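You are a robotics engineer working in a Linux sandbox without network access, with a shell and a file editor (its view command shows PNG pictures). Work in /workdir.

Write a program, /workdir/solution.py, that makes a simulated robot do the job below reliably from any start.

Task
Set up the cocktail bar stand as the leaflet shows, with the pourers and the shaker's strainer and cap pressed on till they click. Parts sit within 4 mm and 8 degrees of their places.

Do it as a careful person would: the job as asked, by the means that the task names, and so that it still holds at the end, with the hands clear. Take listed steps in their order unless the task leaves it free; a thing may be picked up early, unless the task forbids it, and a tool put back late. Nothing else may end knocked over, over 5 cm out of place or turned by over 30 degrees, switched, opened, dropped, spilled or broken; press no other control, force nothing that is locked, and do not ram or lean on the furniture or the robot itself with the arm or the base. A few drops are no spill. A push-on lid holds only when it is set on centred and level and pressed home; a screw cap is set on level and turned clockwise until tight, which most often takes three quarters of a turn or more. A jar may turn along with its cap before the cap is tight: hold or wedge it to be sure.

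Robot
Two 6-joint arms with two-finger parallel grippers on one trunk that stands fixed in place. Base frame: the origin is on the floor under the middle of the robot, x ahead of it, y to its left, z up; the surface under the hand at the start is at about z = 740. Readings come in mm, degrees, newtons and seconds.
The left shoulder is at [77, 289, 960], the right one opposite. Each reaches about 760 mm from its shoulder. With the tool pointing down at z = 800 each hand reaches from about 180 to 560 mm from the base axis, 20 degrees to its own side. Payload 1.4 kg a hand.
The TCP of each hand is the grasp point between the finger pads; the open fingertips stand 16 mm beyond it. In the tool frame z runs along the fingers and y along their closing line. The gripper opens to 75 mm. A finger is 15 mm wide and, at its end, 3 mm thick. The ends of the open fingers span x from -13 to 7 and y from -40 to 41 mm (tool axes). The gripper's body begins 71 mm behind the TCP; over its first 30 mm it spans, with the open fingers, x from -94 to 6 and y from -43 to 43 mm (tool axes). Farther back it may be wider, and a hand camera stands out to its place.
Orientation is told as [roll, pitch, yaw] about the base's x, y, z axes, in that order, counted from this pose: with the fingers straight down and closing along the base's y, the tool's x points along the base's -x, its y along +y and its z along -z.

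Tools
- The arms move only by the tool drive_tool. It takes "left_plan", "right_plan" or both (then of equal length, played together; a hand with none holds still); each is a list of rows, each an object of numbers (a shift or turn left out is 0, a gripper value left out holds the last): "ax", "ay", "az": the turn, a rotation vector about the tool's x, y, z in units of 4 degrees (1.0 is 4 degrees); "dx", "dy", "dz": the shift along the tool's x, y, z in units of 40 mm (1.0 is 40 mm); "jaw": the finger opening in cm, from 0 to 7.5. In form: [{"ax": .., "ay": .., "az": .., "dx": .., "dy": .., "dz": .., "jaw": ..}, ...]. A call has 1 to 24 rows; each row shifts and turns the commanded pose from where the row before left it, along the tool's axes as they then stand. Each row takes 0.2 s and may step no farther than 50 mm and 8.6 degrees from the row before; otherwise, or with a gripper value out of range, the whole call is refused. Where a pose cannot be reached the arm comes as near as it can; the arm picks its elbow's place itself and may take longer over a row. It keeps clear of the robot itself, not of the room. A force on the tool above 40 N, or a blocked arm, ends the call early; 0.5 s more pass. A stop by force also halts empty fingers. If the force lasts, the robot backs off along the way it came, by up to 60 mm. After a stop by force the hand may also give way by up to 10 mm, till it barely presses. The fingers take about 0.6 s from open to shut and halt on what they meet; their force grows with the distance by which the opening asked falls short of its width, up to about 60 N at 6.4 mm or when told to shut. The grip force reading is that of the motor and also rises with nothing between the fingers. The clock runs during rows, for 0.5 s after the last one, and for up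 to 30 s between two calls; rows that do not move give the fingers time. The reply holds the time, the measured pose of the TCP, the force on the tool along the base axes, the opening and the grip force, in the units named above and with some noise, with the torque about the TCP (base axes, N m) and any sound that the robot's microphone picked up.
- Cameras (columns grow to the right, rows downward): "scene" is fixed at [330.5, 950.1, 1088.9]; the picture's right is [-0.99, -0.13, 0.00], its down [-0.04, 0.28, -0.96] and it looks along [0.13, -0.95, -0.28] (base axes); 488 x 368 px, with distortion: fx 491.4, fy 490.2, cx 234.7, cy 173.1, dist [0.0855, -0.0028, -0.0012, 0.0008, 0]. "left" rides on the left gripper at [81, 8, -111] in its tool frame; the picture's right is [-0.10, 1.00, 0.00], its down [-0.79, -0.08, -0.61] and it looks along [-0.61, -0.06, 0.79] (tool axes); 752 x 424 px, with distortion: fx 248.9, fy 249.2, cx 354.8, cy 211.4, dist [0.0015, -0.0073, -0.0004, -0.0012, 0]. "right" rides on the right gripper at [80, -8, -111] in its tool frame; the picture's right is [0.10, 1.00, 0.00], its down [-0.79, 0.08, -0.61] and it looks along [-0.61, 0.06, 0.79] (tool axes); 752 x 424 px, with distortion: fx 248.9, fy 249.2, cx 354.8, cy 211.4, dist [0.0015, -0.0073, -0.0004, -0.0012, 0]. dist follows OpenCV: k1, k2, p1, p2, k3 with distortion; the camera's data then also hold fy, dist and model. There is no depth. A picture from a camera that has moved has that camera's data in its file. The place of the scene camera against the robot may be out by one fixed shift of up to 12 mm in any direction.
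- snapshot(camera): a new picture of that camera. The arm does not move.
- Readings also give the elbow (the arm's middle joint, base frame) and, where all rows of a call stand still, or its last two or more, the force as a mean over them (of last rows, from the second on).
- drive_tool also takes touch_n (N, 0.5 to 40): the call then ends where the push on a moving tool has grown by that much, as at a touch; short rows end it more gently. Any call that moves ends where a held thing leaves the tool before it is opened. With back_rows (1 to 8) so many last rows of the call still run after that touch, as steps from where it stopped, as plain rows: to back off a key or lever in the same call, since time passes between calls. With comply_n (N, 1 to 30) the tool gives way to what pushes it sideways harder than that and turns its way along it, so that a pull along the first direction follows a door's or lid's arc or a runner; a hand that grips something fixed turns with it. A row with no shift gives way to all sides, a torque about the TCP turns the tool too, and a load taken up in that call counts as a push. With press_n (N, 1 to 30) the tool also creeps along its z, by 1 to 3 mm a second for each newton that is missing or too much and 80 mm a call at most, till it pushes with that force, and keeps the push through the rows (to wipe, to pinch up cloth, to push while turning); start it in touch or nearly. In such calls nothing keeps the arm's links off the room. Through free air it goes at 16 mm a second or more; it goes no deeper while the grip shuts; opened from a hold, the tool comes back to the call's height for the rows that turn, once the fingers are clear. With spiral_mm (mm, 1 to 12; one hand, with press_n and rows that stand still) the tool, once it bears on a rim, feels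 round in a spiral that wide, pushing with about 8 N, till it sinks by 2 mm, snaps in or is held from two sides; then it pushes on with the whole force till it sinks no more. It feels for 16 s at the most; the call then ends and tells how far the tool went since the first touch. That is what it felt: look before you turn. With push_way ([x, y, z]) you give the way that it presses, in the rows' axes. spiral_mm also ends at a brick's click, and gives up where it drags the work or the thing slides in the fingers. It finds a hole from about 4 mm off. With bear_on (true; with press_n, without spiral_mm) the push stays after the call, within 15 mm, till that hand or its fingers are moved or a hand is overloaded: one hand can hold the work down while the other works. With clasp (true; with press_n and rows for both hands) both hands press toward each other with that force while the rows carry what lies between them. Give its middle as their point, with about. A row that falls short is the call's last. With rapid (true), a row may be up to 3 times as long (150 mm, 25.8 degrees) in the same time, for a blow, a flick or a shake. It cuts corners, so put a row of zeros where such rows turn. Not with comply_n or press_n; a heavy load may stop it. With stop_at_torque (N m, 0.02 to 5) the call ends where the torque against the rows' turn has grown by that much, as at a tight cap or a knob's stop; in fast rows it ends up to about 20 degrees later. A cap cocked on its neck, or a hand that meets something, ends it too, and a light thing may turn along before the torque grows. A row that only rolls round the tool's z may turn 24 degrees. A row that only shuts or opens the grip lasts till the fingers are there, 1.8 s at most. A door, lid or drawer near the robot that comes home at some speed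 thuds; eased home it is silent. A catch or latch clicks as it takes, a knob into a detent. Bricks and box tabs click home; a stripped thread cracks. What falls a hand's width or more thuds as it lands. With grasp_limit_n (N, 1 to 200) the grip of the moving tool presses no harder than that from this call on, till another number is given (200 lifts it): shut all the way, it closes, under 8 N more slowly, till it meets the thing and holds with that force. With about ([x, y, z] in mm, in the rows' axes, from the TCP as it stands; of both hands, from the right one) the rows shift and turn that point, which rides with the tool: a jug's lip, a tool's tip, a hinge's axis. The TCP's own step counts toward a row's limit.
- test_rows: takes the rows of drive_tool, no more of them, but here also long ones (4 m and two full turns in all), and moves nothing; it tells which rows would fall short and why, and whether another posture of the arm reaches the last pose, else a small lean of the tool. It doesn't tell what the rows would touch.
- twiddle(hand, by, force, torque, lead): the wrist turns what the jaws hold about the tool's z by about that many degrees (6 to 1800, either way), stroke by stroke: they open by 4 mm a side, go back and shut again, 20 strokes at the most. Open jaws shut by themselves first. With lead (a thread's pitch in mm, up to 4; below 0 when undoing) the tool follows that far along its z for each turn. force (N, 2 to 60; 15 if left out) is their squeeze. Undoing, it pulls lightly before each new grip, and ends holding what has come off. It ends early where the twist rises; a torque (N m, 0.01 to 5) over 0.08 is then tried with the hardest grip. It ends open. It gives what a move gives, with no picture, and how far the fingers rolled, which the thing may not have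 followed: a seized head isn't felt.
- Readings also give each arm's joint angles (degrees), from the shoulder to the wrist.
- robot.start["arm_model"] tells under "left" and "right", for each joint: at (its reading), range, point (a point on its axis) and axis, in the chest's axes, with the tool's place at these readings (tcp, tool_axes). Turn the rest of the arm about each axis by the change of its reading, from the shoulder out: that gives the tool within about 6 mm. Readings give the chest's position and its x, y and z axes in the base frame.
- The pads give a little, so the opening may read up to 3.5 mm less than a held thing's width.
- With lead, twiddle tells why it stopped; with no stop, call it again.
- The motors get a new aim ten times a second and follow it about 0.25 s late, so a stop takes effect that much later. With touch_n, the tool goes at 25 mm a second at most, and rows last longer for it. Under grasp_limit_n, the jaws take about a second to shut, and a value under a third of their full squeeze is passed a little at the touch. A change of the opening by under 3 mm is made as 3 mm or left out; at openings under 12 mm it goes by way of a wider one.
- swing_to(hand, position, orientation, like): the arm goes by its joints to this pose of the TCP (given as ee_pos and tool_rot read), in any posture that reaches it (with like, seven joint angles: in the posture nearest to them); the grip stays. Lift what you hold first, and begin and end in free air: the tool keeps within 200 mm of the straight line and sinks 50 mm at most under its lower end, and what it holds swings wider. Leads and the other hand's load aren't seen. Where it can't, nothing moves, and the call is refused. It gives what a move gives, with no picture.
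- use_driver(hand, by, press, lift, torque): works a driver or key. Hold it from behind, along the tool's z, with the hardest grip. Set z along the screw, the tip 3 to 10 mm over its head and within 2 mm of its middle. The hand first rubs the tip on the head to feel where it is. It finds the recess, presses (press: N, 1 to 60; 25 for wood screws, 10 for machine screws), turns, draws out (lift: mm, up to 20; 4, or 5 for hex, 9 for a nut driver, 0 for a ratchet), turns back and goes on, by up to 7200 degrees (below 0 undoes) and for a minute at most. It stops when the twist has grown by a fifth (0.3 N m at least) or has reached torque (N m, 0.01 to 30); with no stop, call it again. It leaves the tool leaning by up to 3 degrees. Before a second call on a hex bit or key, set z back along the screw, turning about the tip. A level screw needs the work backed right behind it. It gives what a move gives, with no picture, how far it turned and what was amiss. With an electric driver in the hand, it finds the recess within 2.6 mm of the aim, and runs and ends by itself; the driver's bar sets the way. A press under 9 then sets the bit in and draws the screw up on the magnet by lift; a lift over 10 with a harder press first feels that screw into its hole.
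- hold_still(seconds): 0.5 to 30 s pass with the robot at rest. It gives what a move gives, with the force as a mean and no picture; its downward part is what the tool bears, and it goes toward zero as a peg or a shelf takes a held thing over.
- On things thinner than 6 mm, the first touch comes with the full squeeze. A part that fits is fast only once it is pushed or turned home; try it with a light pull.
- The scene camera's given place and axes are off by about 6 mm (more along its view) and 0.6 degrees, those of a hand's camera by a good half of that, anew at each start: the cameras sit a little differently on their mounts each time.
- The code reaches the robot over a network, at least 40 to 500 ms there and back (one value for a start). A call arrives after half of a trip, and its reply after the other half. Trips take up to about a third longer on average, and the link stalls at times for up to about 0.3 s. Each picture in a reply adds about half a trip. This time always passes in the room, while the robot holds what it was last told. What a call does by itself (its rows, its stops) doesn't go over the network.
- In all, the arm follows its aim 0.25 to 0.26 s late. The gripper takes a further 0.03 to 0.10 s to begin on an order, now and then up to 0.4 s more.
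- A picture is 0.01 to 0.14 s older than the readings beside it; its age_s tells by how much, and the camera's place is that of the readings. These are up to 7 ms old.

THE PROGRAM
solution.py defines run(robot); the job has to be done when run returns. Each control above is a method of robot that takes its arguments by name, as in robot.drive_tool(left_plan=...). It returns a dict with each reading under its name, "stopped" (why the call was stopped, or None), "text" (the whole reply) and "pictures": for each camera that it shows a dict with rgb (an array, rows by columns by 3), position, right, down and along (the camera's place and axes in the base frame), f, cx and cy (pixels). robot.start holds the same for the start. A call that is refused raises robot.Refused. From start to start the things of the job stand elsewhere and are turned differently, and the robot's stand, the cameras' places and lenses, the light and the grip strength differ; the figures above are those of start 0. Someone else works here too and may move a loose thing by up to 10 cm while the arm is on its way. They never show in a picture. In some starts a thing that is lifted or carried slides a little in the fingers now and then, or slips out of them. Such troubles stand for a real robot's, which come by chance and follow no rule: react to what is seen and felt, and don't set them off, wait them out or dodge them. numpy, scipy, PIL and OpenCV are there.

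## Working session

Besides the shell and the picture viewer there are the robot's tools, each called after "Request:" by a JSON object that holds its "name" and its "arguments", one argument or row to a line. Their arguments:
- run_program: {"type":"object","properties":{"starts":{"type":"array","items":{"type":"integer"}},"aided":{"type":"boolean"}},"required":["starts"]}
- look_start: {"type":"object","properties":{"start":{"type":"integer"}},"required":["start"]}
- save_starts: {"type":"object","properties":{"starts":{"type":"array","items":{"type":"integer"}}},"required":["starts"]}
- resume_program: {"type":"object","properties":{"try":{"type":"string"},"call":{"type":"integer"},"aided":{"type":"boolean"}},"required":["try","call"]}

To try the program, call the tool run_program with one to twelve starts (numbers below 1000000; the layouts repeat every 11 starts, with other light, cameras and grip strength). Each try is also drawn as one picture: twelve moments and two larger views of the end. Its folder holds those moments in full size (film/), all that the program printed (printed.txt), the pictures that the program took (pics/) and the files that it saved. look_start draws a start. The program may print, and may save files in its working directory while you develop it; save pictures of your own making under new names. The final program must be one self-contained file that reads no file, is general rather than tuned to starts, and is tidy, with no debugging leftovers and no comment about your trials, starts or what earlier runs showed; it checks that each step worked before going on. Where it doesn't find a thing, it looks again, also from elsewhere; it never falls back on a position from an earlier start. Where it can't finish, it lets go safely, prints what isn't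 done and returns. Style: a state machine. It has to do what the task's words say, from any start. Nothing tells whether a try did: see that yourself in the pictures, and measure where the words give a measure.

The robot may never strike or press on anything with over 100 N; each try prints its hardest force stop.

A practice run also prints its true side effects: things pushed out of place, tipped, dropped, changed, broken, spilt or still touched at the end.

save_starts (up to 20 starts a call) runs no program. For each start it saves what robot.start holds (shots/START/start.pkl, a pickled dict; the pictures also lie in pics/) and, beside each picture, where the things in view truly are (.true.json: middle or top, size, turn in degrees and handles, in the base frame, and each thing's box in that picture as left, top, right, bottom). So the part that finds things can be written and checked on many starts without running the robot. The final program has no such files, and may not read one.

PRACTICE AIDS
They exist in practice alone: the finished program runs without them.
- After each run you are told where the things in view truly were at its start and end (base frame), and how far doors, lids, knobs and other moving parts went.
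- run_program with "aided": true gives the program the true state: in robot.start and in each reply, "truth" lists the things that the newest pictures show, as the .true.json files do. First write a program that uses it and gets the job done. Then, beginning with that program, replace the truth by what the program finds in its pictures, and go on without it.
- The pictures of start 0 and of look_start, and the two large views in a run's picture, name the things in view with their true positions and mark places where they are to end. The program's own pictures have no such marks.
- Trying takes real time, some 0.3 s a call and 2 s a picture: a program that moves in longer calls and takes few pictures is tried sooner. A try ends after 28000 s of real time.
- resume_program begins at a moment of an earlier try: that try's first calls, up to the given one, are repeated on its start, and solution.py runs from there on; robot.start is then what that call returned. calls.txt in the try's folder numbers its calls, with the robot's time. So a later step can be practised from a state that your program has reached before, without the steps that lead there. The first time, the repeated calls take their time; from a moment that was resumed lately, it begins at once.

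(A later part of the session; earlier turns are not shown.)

```bash
cd /workdir/dev; cat src/l_machine.py
```

```text
# ---------------------------------------------------------------- the state machine

class Job:
    """Each state is a method that does one thing, checks it, and names the next state."""

    PATIENCE = 9
    LABEL_TOLERANCE = np.radians(4)
    AIMS_OFF = (0, 0, 1, -1, 0, 2, -2, 1, -1, 0, 3, -3)

    def __init__(self, robot):
        self.world = World(robot)
        self.setbacks, self.twists = dict.fromkeys([None, *STEPS], 0), dict.fromkeys(STEPS, 0)
        self.step = self.part = self.route = self.arm = self.grip = self.axes = self.spot = self.place = None
        self.after_grasp, self.in_hand, self.attempts, self.clicks = None, False, 0, {}
        self.doubted, self.reviewed = [], False

    # ------------------------------------------------------------ deciding what to do

    def survey(self):
        self.world.survey(min(20 * self.setbacks[None], 40))
        return self.choose

    def is_done(self, step):
        part = self.world.seated(step.name)
        return part is not None and part.done

    def can_try(self, step):
        return self.setbacks[step.name] < self.PATIENCE and (step.base is None or self.is_done(STEPS[step.base]))

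    def choose(self):
        if self.doubted:
            self.part = self.doubted.pop()
            self.step = STEPS[self.part.seat]
            return self.make_sure
        self.part, self.step = None, next((step for step in STEPS.values() if not self.is_done(step) and self.can_try(step)), None)
        if self.step is None:
            return self.finish if self.reviewed else self.review
        if self.world.lost:
            return self.search
        self.part = self.world.seated(self.step.name)
        return self.plan if self.part is None else self.plan_press if self.step.base else self.check_label

    def search(self):
        self.world.search(*self.world.lost.pop())
        return self.choose

    def plan(self):
        world, step = self.world, self.step
        parts = [part for part in world.parts if part.kind is step.kind and not part.seat]
        if not parts:
            world.lost.append((step.kind, None))
            self.setbacks[step.name] += 2
            raise Trouble('the part was not found')
        if step.kind.shape is BOTTLE:
            parts[0].body = sight_label(world, parts[0])
        plans = []
        for staged in (False, True):
            for part in parts:
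                if not staged or min(plan[0] for plan in plans) > 16:
                    route = routes(world, step, part, staged)
                    plans.append((*route.first_pick(present_spot(part), self.noise()), route, part))
        cost, self.arm, self.grip, spin, self.route, self.part = min(plans, key=lambda plan: plan[0])
        say(step.name, 'cost', round(cost, 1), self.arm.side, 'axis', self.grip.held.axis, 'at', self.part.body.middle)  #dbg
        return self.start_grasp(cost, spin, self.lift)

    def noise(self):
        """After a setback, chance has a say in the plan, so that a way that failed is not simply repeated."""
        return 1.5 * self.setbacks[self.step.name]

    def plan_in_seat(self, goal, after_grasp):
        """Choose a grip on a seated part that also suits it as the body `goal`."""
        self.route = Route(self.world.arms, SEATED_GRIPS[goal.shape], [Spot(goal)], self.world.obstacles(self.part))
        cost, self.arm, self.grip, spin = self.route.first_pick(Spot(self.part.body), self.noise())
        say('  regrip cost', round(cost, 1), self.arm.side, 'axis', self.grip.held.axis)  #dbg
        return self.start_grasp(cost, spin, after_grasp)

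    def plan_press(self):
        self.part.done = self.world.clicks() > self.clicks[self.step.name]
        return self.choose if self.part.done else self.plan_in_seat(self.part.body, self.press)

    def start_grasp(self, cost, spin, after_grasp):
        if not np.isfinite(cost):
            raise Trouble('no arm can take the part')
        self.axes, self.after_grasp = self.grip.poses(self.part.body, spin)[1], after_grasp
        return self.approach

    # ------------------------------------------------------------ picking up

    def approach(self):
        world, part = self.world, self.part
        tcp, axes = nearest_pose(self.grip, part.body, self.axes)
        world.travel(self.arm, tcp + hover_height(part.body, self.grip, axes) * UP, axes, jaw=self.grip.opening)
        body = spot_check(world, part, self.arm.look(), 8 + self.setbacks[self.step.name])
        if body is None:
            raise Trouble('the part is not where it was')
        part.body = body
        return self.grasp

    def grasp(self):
        arm, grip, body = self.arm, self.grip, self.part.body
        tcp, axes = nearest_pose(grip, body, self.axes)
        arm.slide(tcp + (hover_height(body, grip, axes) - 12) * UP, axes, 4)
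        arm.line_up(tcp, axes, PADS, 3, (1.2, 1.2, 2.5, .025, .025, .04), 5, 6)
        arm.sink(PADS, (tcp + axes @ PADS)[2])
        say('  at grip', *perr(arm, tcp, axes, PADS))  #dbg
        arm.set_jaw(0)
        say('  closed', arm.opening, round(grip.width, 1))  #dbg
        if not max(grip.width - 6, grip.width / 2 - 1.5) < arm.opening < grip.width + 4:
            raise Trouble('the fingers did not close on the part')
        held = body.seen_from(*arm.pose)
        off_centre = held.middle[1] if abs(held.axis[1]) > .9 else held.at((PADS - held.foot) @ held.axis)[1]
        self.grip, self.in_hand = grip.holding(held.moved(shift=[0, -off_centre, 0])), True
        return self.after_grasp

    def look_in_hand(self, hanging):
        view = self.arm.look()
        if self.step.entry is not PIN:
            held = refit_held(self.world, self.part, self.grip.held, view, hanging)
            say('   held', held.foot - self.grip.held.foot, ang(held.axes @ self.grip.held.axes.T), truth(self.part.kind, held.carried(*self.arm.pose)))  #dbg
            keep(view, ('held_' if hanging else 'try_') + self.part.kind.name, held=held, was=self.grip.held, mount=self.arm.calibration.mount[self.arm.side])  #dbg
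            self.grip = self.grip.holding(held)
        return view

    def lift(self):
        self.arm.lift(present_spot(self.part).rise + 5, 5)
        self.look_in_hand(True)
        return self.carry

    # ------------------------------------------------------------ putting in

    def go_over(self, cost, spot, spin):
        say('  put cost', round(cost, 1), spot.body.foot, spot.body.axis)  #dbg
        if not np.isfinite(cost):
            raise Trouble('there is no spot for the part in this grip')
        self.spot, self.attempts, self.clicks[self.step.name] = spot, 0, self.world.clicks()
        tcp, self.axes = self.grip.poses(spot.body, spin)
        self.world.travel(self.arm, tcp + spot.rise * UP, self.axes, self.part, self.grip.held)
        return self.set_down if not spot.depth else self.sight_tip if self.step.entry is PIN else self.insert

    def carry(self):
        return self.go_over(*self.route.next_put(self.arm, self.grip, self.noise()))

    def put_away(self):
        """Free the hand on the table. A part that can't stand is set on its foot only if it can't be laid down."""
        spots = table_spots(self.world, self.part, True, True)
        costs = np.array([stance_costs(self.arm, self.grip, spot, self.world.obstacles(self.part))
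                          + 30 * (spot.body.lies == spot.body.shape.stands) for spot in spots])
        spot, spin = np.unravel_index(costs.argmin(), costs.shape)
        return self.go_over(costs[spot, spin], spots[spot], SPINS[spin])

    def level_part(self):
        """Turn the tool so that the part, as it now sits in it, is upright, if the arm reaches that."""
        tcp, axes = nearest_pose(self.grip, self.spot.body, self.axes)
        if joint_room(self.arm.joints_for(tcp + [0 * UP, self.spot.rise * UP], np.array([axes] * 2))).min() > 1:
            self.axes = axes

    def along(self):
        """The level direction in which the camera looks, and so tells least."""
        return unit(np.cross(UP, self.axes[:, 1]))

    def sight_place(self, hanging):
        view = self.look_in_hand(hanging)
        off = self.AIMS_OFF[self.attempts] * self.step.entry.stride * self.along()
        self.place = find_place(self.world, self.part, self.spot, self.grip.held, view).moved(shift=off)
        self.level_part()

    def mouth(self):
        return self.place.at(self.spot.depth)

    def sunk(self):
        """How far the foot is below the socket's mouth."""
        return self.mouth()[2] - self.arm.place_of(self.grip.held.foot)[2]

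    def lengthen(self, amount):
        """The part stands out of the fingers by that much more than was thought."""
        self.grip = self.grip.holding(self.grip.held.moved(shift=-amount * self.grip.held.axis))

    def entry_way(self):
        """The way to draw the foot, a new one for each try. A tall part is drawn across, since it would swing between the pads."""
        arm, held, along = self.arm, self.grip.held, self.along()
        tall = (PADS - held.foot) @ held.axis > 60
        first, second = (np.cross(UP, along), along) if tall else (along, np.cross(UP, along))

        def ease(way):
            tcp, axes, _ = self.step.entry.path(held, self.axes, self.mouth(), way)
            joints = arm.joints_for(tcp, axes)
            gaps, _ = clearance(self.world.obstacles(self.part), arm.side, joints, tcp, axes, self.grip.balls)
            return min(joint_room(joints).min(), 6, np.nan_to_num(gaps.min()))

        ways = sorted(((ease(way) + 4 * liked, way) for liked, way in ((1, first), (1, -first), (0, second), (0, -second))
                       if ease(way) > .5), key=lambda choice: -choice[0])
        if not ways:
            raise OutOfReach('there is no room to work the part in')
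        return ways[self.attempts % min(len(ways), 2 + self.attempts // 4)][1]

    def insert(self):
        arm, entry = self.arm, self.step.entry
        self.sight_place(True)
        held, way = self.grip.held, self.entry_way()
        tcp, axes, forces = entry.path(held, self.axes, self.mouth(), way)
        start = tcp[0] + held.shape.profile[0, 1] * np.sin(entry.tilt) * UP
        arm.slide(start + 10 * UP, axes[0], 4, pivot=held.foot)
        left = arm.line_up(start, axes[0], held.foot, 4, (1., 1., 2.5, .03, .03, .05), 6)
        arm.sink(held.foot, self.mouth()[2] - 4.5)
        touch = self.sunk()
        say('  touch', round(left, 1), 'way', round(way @ self.along()), (arm.place_of(held.foot) - self.mouth()) @ np.column_stack([way, np.cross(UP, way), UP]))  #dbg
        if touch < -4.5:
            return self.withdraw
        arm.trace(arm.joints_for(tcp - touch * UP, axes), free=False, load=arm.loading(forces, held.foot))
        self.sight_place(False)
        say('    foot', (arm.place_of(self.grip.held.foot) - self.mouth()) @ np.column_stack([way, np.cross(UP, way), UP]), arm.reply[arm.side + '_contact_force'])  #dbg
        return self.lower if self.sunk() > max(3, min(touch, 4) + 2.2) else self.withdraw

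    def sight_tip(self):
        """A pin's tip shows best high over the stand's front edge, where the steel mirrors the light table."""
        world, arm, held, views = self.world, self.arm, self.grip.held, []
        for tcp in tip_stations(world, arm, self.part, held, self.axes):
            with contextlib.suppress(OutOfReach):
                world.travel(arm, tcp, self.axes, self.part, held)
                views.append(arm.look())
        if views:
            self.grip = self.grip.holding(refit_tip(arm, held, views))
            seen = self.grip.held  #dbg
            say('  tip', len(views), seen.foot - held.foot, truth(self.part.kind, seen.carried(*arm.pose)), 'mine', seen.carried(*arm.pose).axis * 57.3)  #dbg
            for view in views: keep(view, 'tip_' + self.part.kind.name, held=seen, was=held, mount=arm.calibration.mount[arm.side])  #dbg
        self.level_part()
        world.travel(arm, self.spot.body.foot + self.spot.rise * UP - self.axes @ self.grip.held.foot, self.axes, self.part, self.grip.held)
        return self.peck

    def peck(self):
        """Aim the tip at the hole along the shoulder's arc, and dip it in."""
        arm, foot = self.arm, self.grip.held.foot
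        for tries in (0, 10, 6, 6):
            self.sight_place(True)
            before = arm.read
            left = arm.line_up(self.mouth() - self.axes @ foot, self.axes, foot, 5, (.6, .6, 2.5, .05, .05, .2), tries)
            if tries and left < 1.3 and np.abs(arm.read - before).max() < .01:
                break
        arm.sink(foot, self.mouth()[2] - 8, 5)
        say('  peck', round(left, 1), (arm.place_of(foot) - self.mouth()) @ np.column_stack([self.along(), self.axes[:, 1], UP]))  #dbg
        return self.lower if self.sunk() > 6 else self.withdraw

    def withdraw(self):
        """Back off for another try. Where the foot came to rest tells how far it stands out of the fingers."""
        self.attempts += 1
        sunk = self.sunk()
        self.lengthen(.8 * np.clip(-.5 - sunk, -3, 25))
        self.arm.relax()
        self.arm.lift(14 + max(sunk, 0), 4)
        if self.attempts >= (len(self.AIMS_OFF) if self.step.entry is PIN else 7):
            raise Trouble('the part does not go in')
        return self.sight_tip if self.step.entry is PIN else self.insert

    def lower(self):
        arm, held = self.arm, self.grip.held
        tcp = self.place.foot - self.axes @ held.foot
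        arm.trace(arm.line(tcp - 3 * UP, self.axes, 2, held.foot), free=False, load=arm.loading(-self.step.entry.push * UP, held.foot))
        self.sight_place(False)
        say('    foot', arm.place_of(self.grip.held.foot) - self.mouth(), arm.reply[arm.side + '_contact_force'])  #dbg
        if self.sunk() < .5 * self.spot.depth or norm((arm.place_of(self.grip.held.foot) - self.mouth())[:2]) > 8:
            return self.withdraw
        self.take_spot()
        return self.release

    def take_spot(self):
        """The part that was held is now in the socket."""
        self.part.body = Body(self.part.kind.shape, self.spot.body.foot, UP, self.grip.held.carried(*self.arm.pose).front)
        if self.spot is self.route.spots[0]:
            self.part.seat = self.step.name
            self.part.done = self.step.base is None and self.part.kind.shape is not BOTTLE

    def press(self):
        arm, part, step = self.arm, self.part, self.step
        load, part.body = arm.loading(-UP, self.grip.held.foot), seat_of(self.world, step).body
        if part.kind.shape is POURER:
            self.world.seated(step.base).done = False
        for force in range(8, 33, 4):
            arm.drive([arm.read + arm.trail[:, 0] + share * force * load for share in (.92, 1, 1)])
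            say('  press', force, arm.place_of(self.grip.held.foot) - part.body.foot, round(arm.reply[arm.side + '_contact_force'][2]))  #dbg
            if self.world.clicks() > self.clicks[step.name]:
                part.done = True
                return self.release
        raise Trouble('the part did not click')

    def set_down(self):
        arm = self.arm
        self.look_in_hand(True)
        self.level_part()
        tcp = self.spot.body.foot - self.axes @ self.grip.held.foot
        arm.slide(tcp + 5 * UP, self.axes, 3, free=False)
        arm.sink(PADS, (tcp + self.axes @ PADS)[2] - 4, 3)
        body = self.grip.held.carried(*arm.pose)
        self.part.body = Body(body.shape, self.spot.body.foot + (body.middle - self.spot.body.middle) * [1, 1, 0], self.spot.body.axis, body.front)
        say('  set down', body.foot - self.spot.body.foot, body.axis)  #dbg
        return self.release

    def release(self):
        arm = self.arm
        arm.relax()
        self.in_hand = False
        arm.set_jaw(self.grip.opening)
        arm.lift(hover_height(self.part.body, self.grip, arm.pose[1]), 6)
        return self.inspect

    # ------------------------------------------------------------ checking

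    def inspect(self):
        body = spot_check(self.world, self.part, self.arm.look(), 7)
        if body is None:
            return self.make_sure
        if not self.part.seat:
            self.part.body = body
        return self.choose

    def make_sure(self):
        """Look at a part in doubt from three sides, and give it up for lost if it isn't there."""
        world, part = self.world, self.part
        score, body = confirm(world.look_closely(part.kind, part.body), part.kind, part.body, world.solids(part))
        say('  make sure', round(score, 2), body.middle - part.body.middle)  #dbg
        if not score or norm(body.middle - part.body.middle) > 24:
            world.lose(part)
            self.part = None
            raise Trouble('the part is lost')
        if not part.seat or self.step.base and not part.done:
            part.body = body
        return self.choose

    def check_label(self):
        part = self.part
        seen = sight_label(self.world, part)
        part.body = Body(BOTTLE, seat_of(self.world, self.step).body.foot, UP, seen.front)
        error = wrap(np.arctan2(*self.world.stand.axes[1::-1, 0]) - np.arctan2(*-seen.front[1::-1]))
        say('  label error', np.degrees(error).round(1), truth(part.kind, seen), 'stand', np.degrees(self.world.calibration.state[2]).round(1))  #dbg
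        part.done = abs(error) < self.LABEL_TOLERANCE
        if part.done:
            return self.choose
        self.twists[self.step.name] += 1
        if self.twists[self.step.name] > 15:
            raise Trouble('the label does not come to the front')
        self.place = part.body.moved(turn(np.clip(error, -.7, .7) * UP), 0, part.body.foot)
        return self.plan_in_seat(self.place, self.twist)

    def twist(self):
        arm, body = self.arm, self.grip.held.carried(*self.arm.pose)
        tcp, axes = self.grip.poses(Body(BOTTLE, body.foot, UP, self.place.front), np.eye(3))
        self.part.body = self.place
        arm.slide(tcp, axes, 4, free=False, pivot=self.grip.held.foot)
        arm.settle(tcp, axes, PADS, (2, 2, 2, .04, .04, .015), 4)
        return self.release

    def review(self):
        """Look the whole stand over. Each label is checked again, and so is any part that doesn't show in its seat."""
        world, self.reviewed = self.world, True
        parts = [part for part in world.parts if part.seat]
        if parts:
            views = world.look_at(np.array([part.body.at(part.kind.heights[-1]) for part in parts]), 5, distances=(190, 270), height=110)
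            self.doubted = [part for part in parts if not any(spot_check(world, part, view, 6) for view in views)]
        for part in parts:
            part.done &= part.kind.shape is not BOTTLE
        return self.choose

    # ------------------------------------------------------------ mending and ending

    def note(self, trouble):
        name = self.step and self.step.name
        print(f'{name or "the stand"}: {trouble}')
        self.setbacks[name] += 1
        if self.setbacks[name] > self.PATIENCE + 6:
            return self.report
        if self.step:
            return self.recover
        return self.choose if self.world.parts else self.survey

    def recover(self):
        arm, part = self.arm, self.part
        if part is None:
            return self.choose
        if self.in_hand:
            return self.release if part.seat else self.try_again if arm.opening > self.grip.width / 2 else self.after_slip
        if arm is self.world.active:
            self.back_off()
        return self.make_sure

    def back_off(self):
        arm, body = self.arm, self.part.body
        arm.relax()
        arm.set_jaw(max(arm.opening, self.grip.opening))
        arm.lift(min(body.at(body.shape.length)[2] + 50 - arm.pose[0][2], 70), 6)

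    def try_again(self):
        """The part is still in the hand: try anew, every other time by way of the table."""
        arm, setbacks = self.arm, self.setbacks[self.step.name]
        arm.relax()
        if setbacks > self.PATIENCE + 3:
            arm.sink(self.grip.held.foot, TABLE, 8)
            self.part.body = self.grip.held.carried(*arm.pose)
            return self.release
        arm.lift(min(TABLE + 150 - arm.place_of(self.grip.held.foot)[2], 35), 5)
        self.look_in_hand(True)
        return self.carry if setbacks % 2 and self.can_try(self.step) else self.put_away

    def after_slip(self):
        """The part has left the hand. Right over a socket it may have fallen in."""
        part, spot = self.part, self.spot
        part.body, self.in_hand = self.grip.held.carried(*self.arm.pose), False
        fell_in = spot and spot.depth and spot.body.shape is part.kind.shape and norm((part.body.foot - spot.body.foot)[:2]) < 12
        if fell_in:
            self.take_spot()
        else:
            self.world.lose(part)
        self.back_off()
        return self.make_sure if fell_in else self.choose

    def finish(self):
        self.world.park()
        return self.report

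    def report(self):
        undone = [name for name, step in STEPS.items() if not self.is_done(step)]
        print('Not done: ' + ', '.join(undone) if undone else 'The stand is set up.')


def run(robot):
    job = Job(robot)
    state = job.survey
    while state:
        try:
            state = state()
        except (Trouble, robot.Refused, ValueError, IndexError, cv2.error) as trouble:
            state = job.note(trouble)
```

```bash
cd /workdir/dev; cat src/i_world.py src/j_handle.py src/k_job.py
```

```text
# ---------------------------------------------------------------- what the robot knows of the table

# Tool poses of the left arm (x, y, z, yaw, lean), high above all parts; the right arm's are their mirror images.
PARK = (230, 540, 990, 20, 10)
FIRST_LOOKS = [(420, 520, 960, -20, 12), (560, 230, 965, -25, 25), (440, 300, 950, -75, 0), (440, 120, 960, -10, 12),
               (400, 40, 960, 45, 20), (270, 60, 970, -20, 0), (330, 200, 990, -20, 35), (280, 300, 950, -60, -10)]
OPEN_HAND = hand_balls(75)


def own_pose(side, x, y, z, yaw, lean):
    return np.array([x, SIGN[side] * y, z], float), tool_axes(SIGN[side] * np.radians(yaw), np.radians(lean))


class Part:
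    """A part that has been found. `seat` names the step whose place it has taken, and `done` says that it needs no more."""

    def __init__(self, kind, body):
        self.kind, self.body, self.seat, self.done = kind, body, None, False


class World:
    def __init__(self, robot):
        self.stand = Board(STAND_SIZE, STAND_HOLES, STAND_RINGS)
        self.calibration = Calibration(robot.start, self.stand)
        self.arms = [Arm(robot, side, self.calibration) for side in SIGN]
        self.fixtures, self.parts, self.lost, self.lenses = [], [], [], {}
        self.rack = self.leaflet = self.active = self.area = None

    def solids(self, but=None):
        return self.fixtures + [part.body for part in self.parts if part is not but]

    def seated(self, name):
        return next((part for part in self.parts if part.seat == name), None)

    def obstacles(self, but=None):
        return self.solids(but) + [PLATFORM] + ARM_POSTS

    def clicks(self):
        return sum(arm.clicks for arm in self.arms)

    def use(self, arm):
        """Only one arm is over the table at a time."""
        if self.active not in (None, arm):
            self.park()
        self.active = arm

    def park(self):
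        self.travel(self.active, *own_pose(self.active.side, *PARK), jaw=75)

    def travel(self, arm, tcp, axes, part=None, held=None, jaw=None):
        """Go to a pose by a clear way. `held` is `part` in the tool's frame."""
        self.use(arm)
        balls = hand_balls(max(arm.opening, jaw or 0))
        if held is not None:
            balls = np.vstack([balls, held.balls()])
        arm.follow(find_path(arm, arm.joints_for(tcp, axes), self.obstacles(part), balls, held), 40 if held is None else 24, jaw)

    # ------------------------------------------------------------ looking

    def fit_stand(self, view, but=None, held=None):
        """How the stand, with the parts that are seated on it, lies in a view."""
        riders = [part.body for part in self.parts if part.seat and part is not but]
        others = [solid for solid in self.solids(but)[1:] if solid not in riders]
        if held is not None:
            others.append(held.carried(*self.calibration.tool(view.side, view.joints)))
        return self.calibration.fit_stand(view, riders, others)

    def viewpoints(self, targets, count, earlier=(), distances=(190, 280), height=30, sides=None):
        """Arms and tool poses that together show the target points best, given the earlier views."""
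        choices = []
        for arm in self.arms:
            aim = targets[RNG.integers(len(targets), size=1500)]
            yaw = np.arctan2(*(aim - arm_base(arm.side)).T[1::-1]) + RNG.uniform(-1.9, 1.9, len(aim))
            axes = tool_axes(yaw, RNG.uniform(-.2, .8, len(aim)))
            eye = aim - RNG.uniform(*distances, (len(aim), 1)) * (axes @ unit(np.array([-.27, 0, 1])))
            place, mount = self.calibration.mount[arm.side]
            tcp = eye - axes @ place
            joints = arm.joints_for(tcp, axes)
            good = np.flatnonzero((joint_room(joints) > 4) & (tcp[:, 2] > TABLE + height) & (sides is None or sides(eye)))[:250]
            gaps, heights = clearance(self.obstacles(), arm.side, joints[good], tcp[good], axes[good], OPEN_HAND)
            good = good[(gaps > 30) & (heights > height)]
            good = good[~hidden_by(self.solids(), eye[good], aim[good] + 32 * unit(eye - aim)[good])]
            for k in good:
                lens = self.lenses[arm.side]
                lens.eye, lens.axes = eye[k], axes[k] @ mount
                choices.append((arm, tcp[k], axes[k], eye[k], view_weight(lens, targets)))
        if not choices:
            return []
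        eyes, weights = np.array([choice[3] for choice in choices]), np.array([choice[4] for choice in choices])
        cover = sum((view_weight(view, targets) for view in earlier), np.full(len(targets), .5))
        worth, chosen = np.array([1 + .2 * (choice[0] is self.active) for choice in choices]), []
        for _ in range(count):
            best = (worth * (1 / cover - 1 / (cover + weights)).sum(1)).argmax()
            chosen.append(choices[best][:3])
            cover = cover + weights[best]
            worth *= np.minimum(norm(eyes - eyes[best]) / 120, 1)
        return sorted(chosen, key=lambda choice: (choice[0] is not self.active, choice[0].side, choice[1][1] * -SIGN[choice[0].side]))

    def look_at(self, targets, count, **options):
        views = []
        for arm, tcp, axes in self.viewpoints(targets, count, **options):
            with contextlib.suppress(OutOfReach):
                self.travel(arm, tcp, axes, jaw=75)
                views.append(arm.look())
        return views

    def calibrate(self, views):
        """Learn from each view that shows the stand, beginning with those that show it best."""
        def shown(view):
            points = self.stand.edges(view.eye)[0]
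            return (view.shows(points) / norm(points - view.eye)).sum()

        rest = sorted(views, key=shown, reverse=True)
        for _ in range(2):
            for view in list(rest):
                self.calibration.pose_view(view)
                twist, information, found = self.fit_stand(view)
                if found > .4:
                    self.calibration.add(view, twist, information)
                    self.calibration.update(3 if len(self.calibration.sightings[view.side]) < 3 else 1)
                    rest.remove(view)
                view.cache.clear()
        self.calibration.update()
        for view in views:
            self.calibration.pose_view(view)

    def survey(self, scatter):
        """Learn the arms' errors, and find the stand, the rack, the leaflet and the parts."""
        views = []
        self.use(self.arms[1])
        for arm in self.arms:
            arm.rest()
        for arm in self.arms:
            for pose in FIRST_LOOKS + scatter * RNG.uniform(-1, 1, np.shape(FIRST_LOOKS)) * [1, 2, 0, .5, .2]:
                self.travel(arm, *own_pose(arm.side, *pose), jaw=75)
                views.append(arm.look())
            self.calibration.fit_mount(views[-len(FIRST_LOOKS):])
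            for view in views[-len(FIRST_LOOKS):]:
                view.mask_hand(*self.calibration.mount[arm.side])
                self.calibration.pose_view(view)
            self.lenses[arm.side] = copy.copy(views[-1])
        self.calibration.guess_stand(views)
        self.calibrate(views)
        if min(map(len, self.calibration.sightings.values())) < 3:
            raise Trouble('the stand was not found')
        self.rack, self.leaflet = find_rack(views, self.stand), find_leaflet(views, self.stand)
        self.fixtures = [self.stand, self.rack, self.leaflet, *find_bystanders(views, self.stand)]
        x, y, _ = self.stand.origin
        self.area = (x - 330, 800), (y - 620, y + 620)
        more = self.look_at(self.free_cells(self.area, 24), 14, earlier=views, distances=(280, 350), height=165)
        self.calibrate(more)
        self.find([Posture(kind, kind.lies) for kind in KINDS.values()], views + more, self.area, 1.5)
        self.lost = [(kind, None) for kind in KINDS.values() if self.missing(kind)]

    def lose(self, part):
        """The part is not where it was thought to be."""
        self.parts.remove(part)
        self.lost.append((part.kind, part.body.middle))

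    def search(self, kind, near):
        """Look for a missing part, however it rests: near where it last was, and then all over the table."""
        areas, views, missing = [(self.area, 14)], [], self.missing(kind)
        if near is not None:
            areas[:0] = [([(middle - reach, middle + reach) for middle in near[:2]], count) for reach, count in ((130, 5), (270, 7))]
        postures = [Posture(kind, lying, board) for board in (None, self.stand, self.rack) for lying in (False, True)
                    if lying or kind.shape.stands or not (board or kind.lies)]
        for area, count in areas:
            cells = self.free_cells(area, 24)
            if len(cells) and self.missing(kind) >= max(missing, 1):
                height = 165 if kind.floor > TABLE else 110
                views += self.look_at(cells, count, earlier=views, distances=(height + 90, height + 170), height=height)
                for view in views[-count:]: keep(view, 'search_' + kind.name, area=area)  #dbg
                self.find(postures, views, area, np.inf)

    def free_cells(self, area, step):
        """Points just over the table in front of the leaflet."""
        cells = np.mgrid[slice(*area[0], step), slice(*area[1], step), TABLE + 15:TABLE + 16].reshape(3, -1).T
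        reach = np.min([norm(cells - arm_base(side)) for side in SIGN], axis=0)
        return cells[(reach < 740) & (self.leaflet.local(cells)[:, 2] > 10 - 200 * (np.abs(self.leaflet.local(cells)[:, 1]) > 220))]

    def missing(self, kind):
        return kind.count - sum(part.kind is kind for part in self.parts)

    def has_room(self, kind, body):
        """Whether a part can be there without being inside something else, or behind the leaflet."""
        balls, (_, sideways, ahead) = body.balls()[:, :3], self.leaflet.local(body.middle)
        solids = [solid for solid in self.solids() if body.lies or kind.floor == TABLE or solid is not self.rack]
        return ((ahead > 0 or abs(sideways) > 220)
                and all(solid.distance(balls).min() > -3 and body.distance(solid.middle) > 0 for solid in solids))

    def look_closely(self, kind, body):
        return self.look_at(body.at(kind.heights[-1:]), 3, distances=(180, 270), height=110)

    def find(self, postures, views, area, trusted):
        """Add the missing parts that the views show. One that scores less than `trusted` must be borne out by close views."""
        candidates, refuted = find_parts(views, postures, area, self.solids()), []
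        while candidates:
            score, kind, body = candidates.pop(0)
            if score < .35 or not self.missing(kind) or refuted.count(kind) > 2 or not self.has_room(kind, body):
                continue
            say('  candidate', kind.name, body.middle, body.axis, round(score, 2), truth(kind, body))  #dbg
            if score < trusted:
                rivals = [other for other in candidates if other[1] is kind and norm(other[2].middle - body.middle) < kind.shape.length / 2 + 10]
                candidates = [other for other in candidates if other not in rivals]
                close = self.look_closely(kind, body)
                bodies = [body] + [other[2] for other in rivals[:8] if other[0] > .6 * score and self.has_room(*other[1:])]
                score, body = max((confirm(close, kind, body, self.solids()) for body in bodies), key=lambda fit: fit[0])
                say('  confirmed', round(score, 2), body.middle, body.axis, truth(kind, body))  #dbg
            if score and self.has_room(kind, body):
                self.parts.append(Part(kind, find_label(views, body, kind.colour, self.solids()) if kind.shape is BOTTLE else body))
            else:
                refuted.append(kind)


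# ---------------------------------------------------------------- close looks

PADS = np.array([-3., 0., 7.])


def spot_check(world, part, view, slack):
    """The resting part as a close view shows it; None unless it is there within `slack` mm."""
    seen, _, found = sight(view, part.kind, part.body, world.solids(part), resting_spread(part.body))
    height = part.kind.heights[-1]
    return seen if found and norm(seen.at(height) - part.body.at(height)) < slack else None


def from_hand(arm, view):
    """The same picture, posed in the tool's frame."""
    view = view.like(view.rgb)
    view.eye, view.axes = arm.calibration.mount[arm.side]
    return view


def refit_held(world, part, held, view, hanging):
    """Where a part sits in the hand, in the tool's frame. One that is `hanging` there may have slid down."""
    arm, solids = world.active, world.solids(part)
    own, (tcp, axes) = from_hand(arm, view), arm.calibration.tool(arm.side, view.joints)
    masked = copy.copy(own)
    masked.free, masked.cache = view.free, {}

    def hidden(points):
        return behind_hand(view.opening, own.eye, points) | hidden_by(solids, view.eye, tcp + points @ axes.T)

    def fit(start, spread):
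        body, _, found = fit_body(own, start, spread, PADS, hidden)
        return found * (.15 + max(masked.colour_fill(body, part.kind.colour), 0)), body

    # One picture tells little of the distance from the camera, so that is kept.
    ray, down = unit((held.middle - own.eye) * [1, 0, 1]), np.r_[0, 0, 0, unit(-axes[2] * [1, 0, 1])]
    spread = spread_along(np.column_stack([np.cross([0, 1, 0], ray), [0, 1, 0], ray]), [.01, .05, .02], [1.4, .5, .3])
    score, body = fit(held, spread)
    say('    in hand', round(score, 3))  #dbg
    if hanging:
        slid = max((fit(held.moved(shift=slide * down[3:]), spread + 4 * np.outer(down, down)) for slide in range(5, 36, 5)),
                   key=lambda fit: fit[0])
        if slid[0] > 1.5 * score:
            say('  SLID', round(slid[0] / score, 2), slid[1].middle - body.middle)  #dbg
            body = slid[1]
    return body


def tip_stations(world, arm, part, held, axes):
    """Three places of the TCP, apart from each other, where the camera sees a held pin's tip against the bare stand."""
    stand, eye = world.stand, axes @ arm.calibration.mount[arm.side][0]
    rays = unit(held.at([0, -8, 12, 24]) @ axes.T - eye)
    along, back = np.mgrid[-150:151:10, 40:101:15].reshape(2, -1, 1)
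    tcp = stand.origin - 62 * stand.axes[:, 0] + along * stand.axes[:, 1] - back * rays[0] - axes @ held.foot
    axes = np.array([axes] * len(tcp))
    joints = arm.joints_for(tcp, axes)
    good = joint_room(joints) > 1.5
    tcp, back, eyes = tcp[good], back[good, 0], tcp[good] + eye
    gaps, _ = clearance(world.obstacles(part), arm.side, joints[good], tcp, axes[good], np.vstack([hand_balls(arm.opening), held.balls()]))
    grounds = eyes[:, None] + rays * ((stand.origin[2] - eyes[:, 2:]) / rays[:, 2])[..., None]
    clutter = hidden_by(world.solids(part)[1:], np.repeat(eyes, len(rays), axis=0), grounds.reshape(-1, 3), 8).reshape(-1, len(rays))
    costs = (clutter | ~stand.under(grounds)).sum(1) + (18 - gaps).clip(0) - back / 60 + norm(tcp - arm.pose[0]) / 120
    stations = []
    while len(stations) < 3 and (costs < 12).any():
        stations.append(tcp[costs.argmin()])
        costs = costs + 99 * (norm(grounds[:, 0] - grounds[costs.argmin(), 0]) < 9)
    return sorted(stations, key=lambda station: station[1])


def refit_tip(arm, held, views):
    """A held pin, swung about its head to where its rod ends. The rod must show bright against the dark stand."""
    eye, length = arm.calibration.mount[arm.side][0], (PADS - held.foot) @ held.axis
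    head, width = held.at(length), held.shape.radius_at(20) + 1.4
    side = unit(np.cross(held.axis, eye - head))
    heights, offsets = np.mgrid[-34:46:.5, -12:12:.2]
    places = held.at(heights) + (offsets * (1 - heights / length))[..., None] * side

    def ridge(view):
        left, middle, right = (cv2.blur(np.log(sample(view.contrast(), view.project(places + shift * side))[..., 0] + .05), (5, 3))
                               for shift in (-width, 0, width))
        return (middle - np.maximum(left, right)).clip(-.05, .25)

    total = np.cumsum(np.median([ridge(from_hand(arm, view)) for view in views], axis=0), axis=0)
    ends = np.arange(16, len(total) - 44)
    score = (total[ends + 44] - total[ends]) / 44 + (total[ends + 16] - 2 * total[ends] + total[ends - 16]) / 16
    score -= .03 * np.hypot(heights[ends] / 12, offsets[ends] / 6)
    row, column = np.unravel_index(score.argmax(), score.shape)
    say('    tip score', round(score.max(), 2))  #dbg
    if score.max() < .06:
        return held
    ray = unit(places[ends[row], column] - eye)
    nearest = (head - eye) @ ray
    tip = eye + ray * (nearest + np.sqrt(max(length ** 2 + nearest ** 2 - norm(head - eye) ** 2, 0)))
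    return held.moved(turn(np.cross(held.axis, unit(head - tip))), 0, head)


def sight_label(world, part):
    """The bottle, facing as close views of its label's edges show."""
    body = part.body
    outs = heading(np.array([-LABEL_REACH, LABEL_REACH])) @ body.axes.T

    def sides(eyes):
        toward = unit(eyes - body.middle)
        return (toward @ outs.T).max(1) > .8 * np.sqrt(1 - (toward @ body.axis) ** 2).clip(.55)

    views = world.look_at(body.at(LABEL_HEIGHTS[2]) + body.shape.radius * outs, 2, distances=(170, 260), height=70, sides=sides)
    for view in views:
        seen = spot_check(world, part, view, 10) or body
        view.eye = view.eye + body.middle - seen.middle
        say('    label view', ang(find_label([view], body, part.kind.colour, world.solids(part)).axes @ body.axes.T))  #dbg
    return find_label(views, body, part.kind.colour, world.solids(part)) if views else body


def stand_shift(world, part, held, view, point):
    """How far from its known place this view shows a point that rides on the stand."""
    twist, _, found = world.fit_stand(view, part, held)
    say('    stand', twist[3:] + np.cross(twist[:3], point - world.stand.origin), round(found, 2))  #dbg
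    return (twist[3:] + np.cross(twist[:3], point - world.stand.origin)) * (found > .15)


def find_place(world, part, spot, held, view):
    """The body that the held part will be in its socket, where this view shows that."""
    shift = stand_shift(world, part, held, view, spot.body.foot)
    if spot.rim:
        rim = spot.rim.moved(shift=shift)
        others = [held.carried(*world.calibration.tool(view.side, view.joints))]
        others += [solid for solid in world.solids(part) if solid is not spot.rim]
        top = rim.at(rim.shape.length)
        seen, _, found = fit_body(view, rim, spread_along(np.eye(3), [.005] * 3, [1.2, 1.2, .2]), top,
                                  lambda points: hidden_by(others, view.eye, points), (2, 1.2))
        say('    rim', seen.at(rim.shape.length) - top, round(found, 2))  #dbg
        shift = shift + (seen.at(rim.shape.length) - top) * (found > .2)
    return spot.body.moved(shift=shift)


# ---------------------------------------------------------------- the job

def side_grips(shape, height, leans, best=15, **options):
    return [side_grip(shape, height, lean, min(((lean - best) / 22) ** 2, 4), **options) for lean in leans]


def press_grips(shape, height, width):
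    """The fingertips closed to `width` just over a shoulder of the part, so that they bear on it."""
    return [Grip(grip.held, width, grip.penalty) for grip in side_grips(shape, height, (0, 8, 16, 24, 32, 40), 8, pad=(2., 0., 16.))]


LOW_PAD = (-1., 0., 10.)
LEANS = (-20, -10, 0, 10, 20, 30, 40, 47)
GRIP_HEIGHTS = {BOTTLE: 42, JAR: 42, TIN: 84, JIGGER: 46, STRAINER: 40, CAP: 14, MUDDLER: 129, STIRRER: 141, PICK: 80}
GRIPS = {BOTTLE: side_grips(BOTTLE, 42, LEANS),
         JAR: side_grips(JAR, 42, LEANS),
         TIN: side_grips(TIN, 84, (*LEANS, 53)),
         JIGGER: side_grips(JIGGER, 46, LEANS),
         STRAINER: side_grips(STRAINER, 40, LEANS, pad=LOW_PAD),
         CAP: side_grips(CAP, 14, LEANS, pad=LOW_PAD),
         MUDDLER: side_grips(MUDDLER, 129, LEANS),
         STIRRER: side_grips(STIRRER, 141, LEANS[2:]),
         PICK: side_grips(PICK, 80, LEANS[2:], spare=7),
         POURER: side_grips(POURER, 17.2, (62, 70, 78), best=66, pad=(-3., 0., 10.), spare=8)
         + side_grips(POURER, 17.2, (90, 105, 120, 135), best=100, pad=LOW_PAD, spare=8)
         + side_grips(POURER, 17.2, (-90, -75, -60, -45), best=-80, pad=LOW_PAD, spare=8)
         + [end_grip(POURER, sign, 8) for sign in (1, -1)]}
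FALLEN_GRIPS = {shape: side_grips(shape, height, (54, 61, 68, 90, 115, -90, -65), best=54, pad=LOW_PAD)
                for shape, height in GRIP_HEIGHTS.items()}
# For a part that stays in its seat, to press it home or to turn it.
SEATED_GRIPS = {POURER: press_grips(POURER, 32.5, 5), STRAINER: press_grips(STRAINER, 34, 28), CAP: press_grips(CAP, 27, 0),
                BOTTLE: GRIPS[BOTTLE]}


def nearest_pose(grip, body, axes):
    """Of the poses that hold `body` by this grip, the one that is turned least from `axes`."""
    spin = body.axes.T @ axes @ grip.held.axes
    return grip.poses(body, turn(np.arctan2(spin[1, 0] - spin[0, 1], spin[0, 0] + spin[1, 1]) * UP))


class Entry:
    """How a foot gets past a rim: it is set down tilted and `short` of the middle, drawn on to `drag`, and righted.

    It is drawn with `pull` newtons and pushed down with `push`. Later tries aim off by multiples of `stride`.
    """

    def __init__(self, tilt, short, drag, pull, push, stride):
        self.tilt, self.short, self.drag, self.pull, self.push, self.stride = np.radians(tilt), short, drag, pull, push, stride

    def path(self, held, axes, mouth, way):
        """The tool's poses from the touch on the rim onward, and the foot's force in each."""
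        rows = np.cumsum([0, 5, 3 + int(self.tilt / .05), 2])
        keys = [(-self.short, 0, self.tilt, 0, .3), (self.drag, -1, self.tilt, 1, .3), (self.drag, -4, 0, .6, 1), (0, -6, 0, 0, 1)]
        ahead, height, tilt, pull, push = (np.interp(np.arange(rows[-1] + 1), rows, key)[:, None] for key in np.array(keys).T)
        axes = turn(tilt * np.cross(UP, way)) @ axes
        return mouth + ahead * way + height * UP - axes @ held.foot, axes, pull * self.pull * way - push * self.push * UP


WELL, COVER = Entry(8, 3, 6, 1.2, 4, 3), Entry(8, -3, -6, -.6, 3, 3)
CORK, PIN = Entry(20, 3, 3.5, .4, 2.5, 3.5), Entry(0, 0, 0, 0, 1, 1.5)


class Step:
    """One part to seat: in a hole of the stand, or on the part of an earlier step. `depth` is how far it sinks."""

    def __init__(self, name, kind, entry, depth, base=None):
        self.name, self.kind, self.entry, self.depth, self.base = name, KINDS[kind], entry, depth, base


STEPS = {step.name: step for step in (
    *(Step(colour, colour, WELL, 14) for colour in ('orange', 'green', 'red')),
    *(Step(f'{colour} pourer', 'pourer', CORK, 11.5, colour) for colour in ('orange', 'green', 'red')),
    Step('tin', 'tin', WELL, 12), Step('strainer', 'strainer', COVER, 9, 'tin'), Step('cap', 'cap', COVER, 11.5, 'strainer'),
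    Step('jigger', 'jigger', WELL, 10), Step('jar', 'jar', WELL, 12),
    Step('stirrer', 'stirrer', PIN, 27), Step('muddler', 'muddler', WELL, 22),
    *(Step(hole, 'pick', PIN, 26) for hole in PICK_HOLES))}


def seat_of(world, step):
    if step.base:
        rim = world.seated(step.base).body
    elif step.entry is PIN:
        inner = STAND_HOLES[step.name][2]
        outer = inner + COLLAR_WIDTH
        rim = Body(Shape([(0, outer), (COLLAR_HEIGHT, outer)], [(COLLAR_HEIGHT, outer), (COLLAR_HEIGHT, inner)]),
                   world.stand.hole(step.name))
    else:
        rim = None
    mouth = rim.at(rim.shape.length) if rim else world.stand.hole(step.name)
    return Spot(Body(step.kind.shape, mouth - step.depth * UP, UP, -world.stand.axes[:, 0]), step.depth, rim)


def present_spot(part):
    spot = Spot(part.body)
    if not part.body.lies and part.body.foot[2] > TABLE + 2:
        spot.rise = 34
    return spot


def table_spots(world, part, upright, lying):
    """Places on the bare table, near the arms and away from its edges, where a part can be put down."""
    kind, solids = part.kind, world.solids(part)
    x, y, _ = world.stand.origin
    cells = world.free_cells(((x - 205, x + 20), (y - 440, y + 441)), 20) * [1, 1, 0]
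    room = np.min([solid.distance(cells + (TABLE + 15) * UP) for solid in solids], axis=0) - kind.shape.radius
    reach = np.array([norm((cells - arm_base(side))[:, :2]) for side in SIGN])
    poses = [kind.resting(False, TABLE)] * upright + [kind.resting(True, TABLE, yaw) for yaw in np.arange(12 * lying) * np.pi / 6]
    bodies = []
    for off in (np.abs(reach[0] - 330), np.abs(reach[1] - 330), reach.max(0) - 330):
        worth = np.minimum(room, 90) - .4 * off - 1000 * (room < 30)
        for _ in range(2):
            cell = cells[worth.argmax()]
            worth -= 100 * (norm(cells - cell) < 90)
            bodies += [pose.moved(shift=cell) for pose in poses]
    return [Spot(body) for body in bodies if min(solid.distance(body.balls()[:, :3]).min() for solid in solids) > 15]


def routes(world, step, part, staged):
    """The direct way of a part to its seat, or the ways that may put it down in between for a new grip."""
    shape, solids, lying = part.kind.shape, world.obstacles(part), part.body.lies
    grips, spots = GRIPS[shape] + (FALLEN_GRIPS.get(shape, []) if lying else []), [seat_of(world, step)]
    if staged:
        spots += table_spots(world, part, shape.stands, lying)
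        if shape is POURER:
            grips += [grip for arm in world.arms for grip in fingertip_grips(arm, part.body, solids)]
        if shape is PICK:
            spots += [seat_of(world, STEPS[hole]) for hole in PICK_HOLES if hole != step.name and not world.seated(hole)]
    return Route(world.arms, grips, spots, solids)
```

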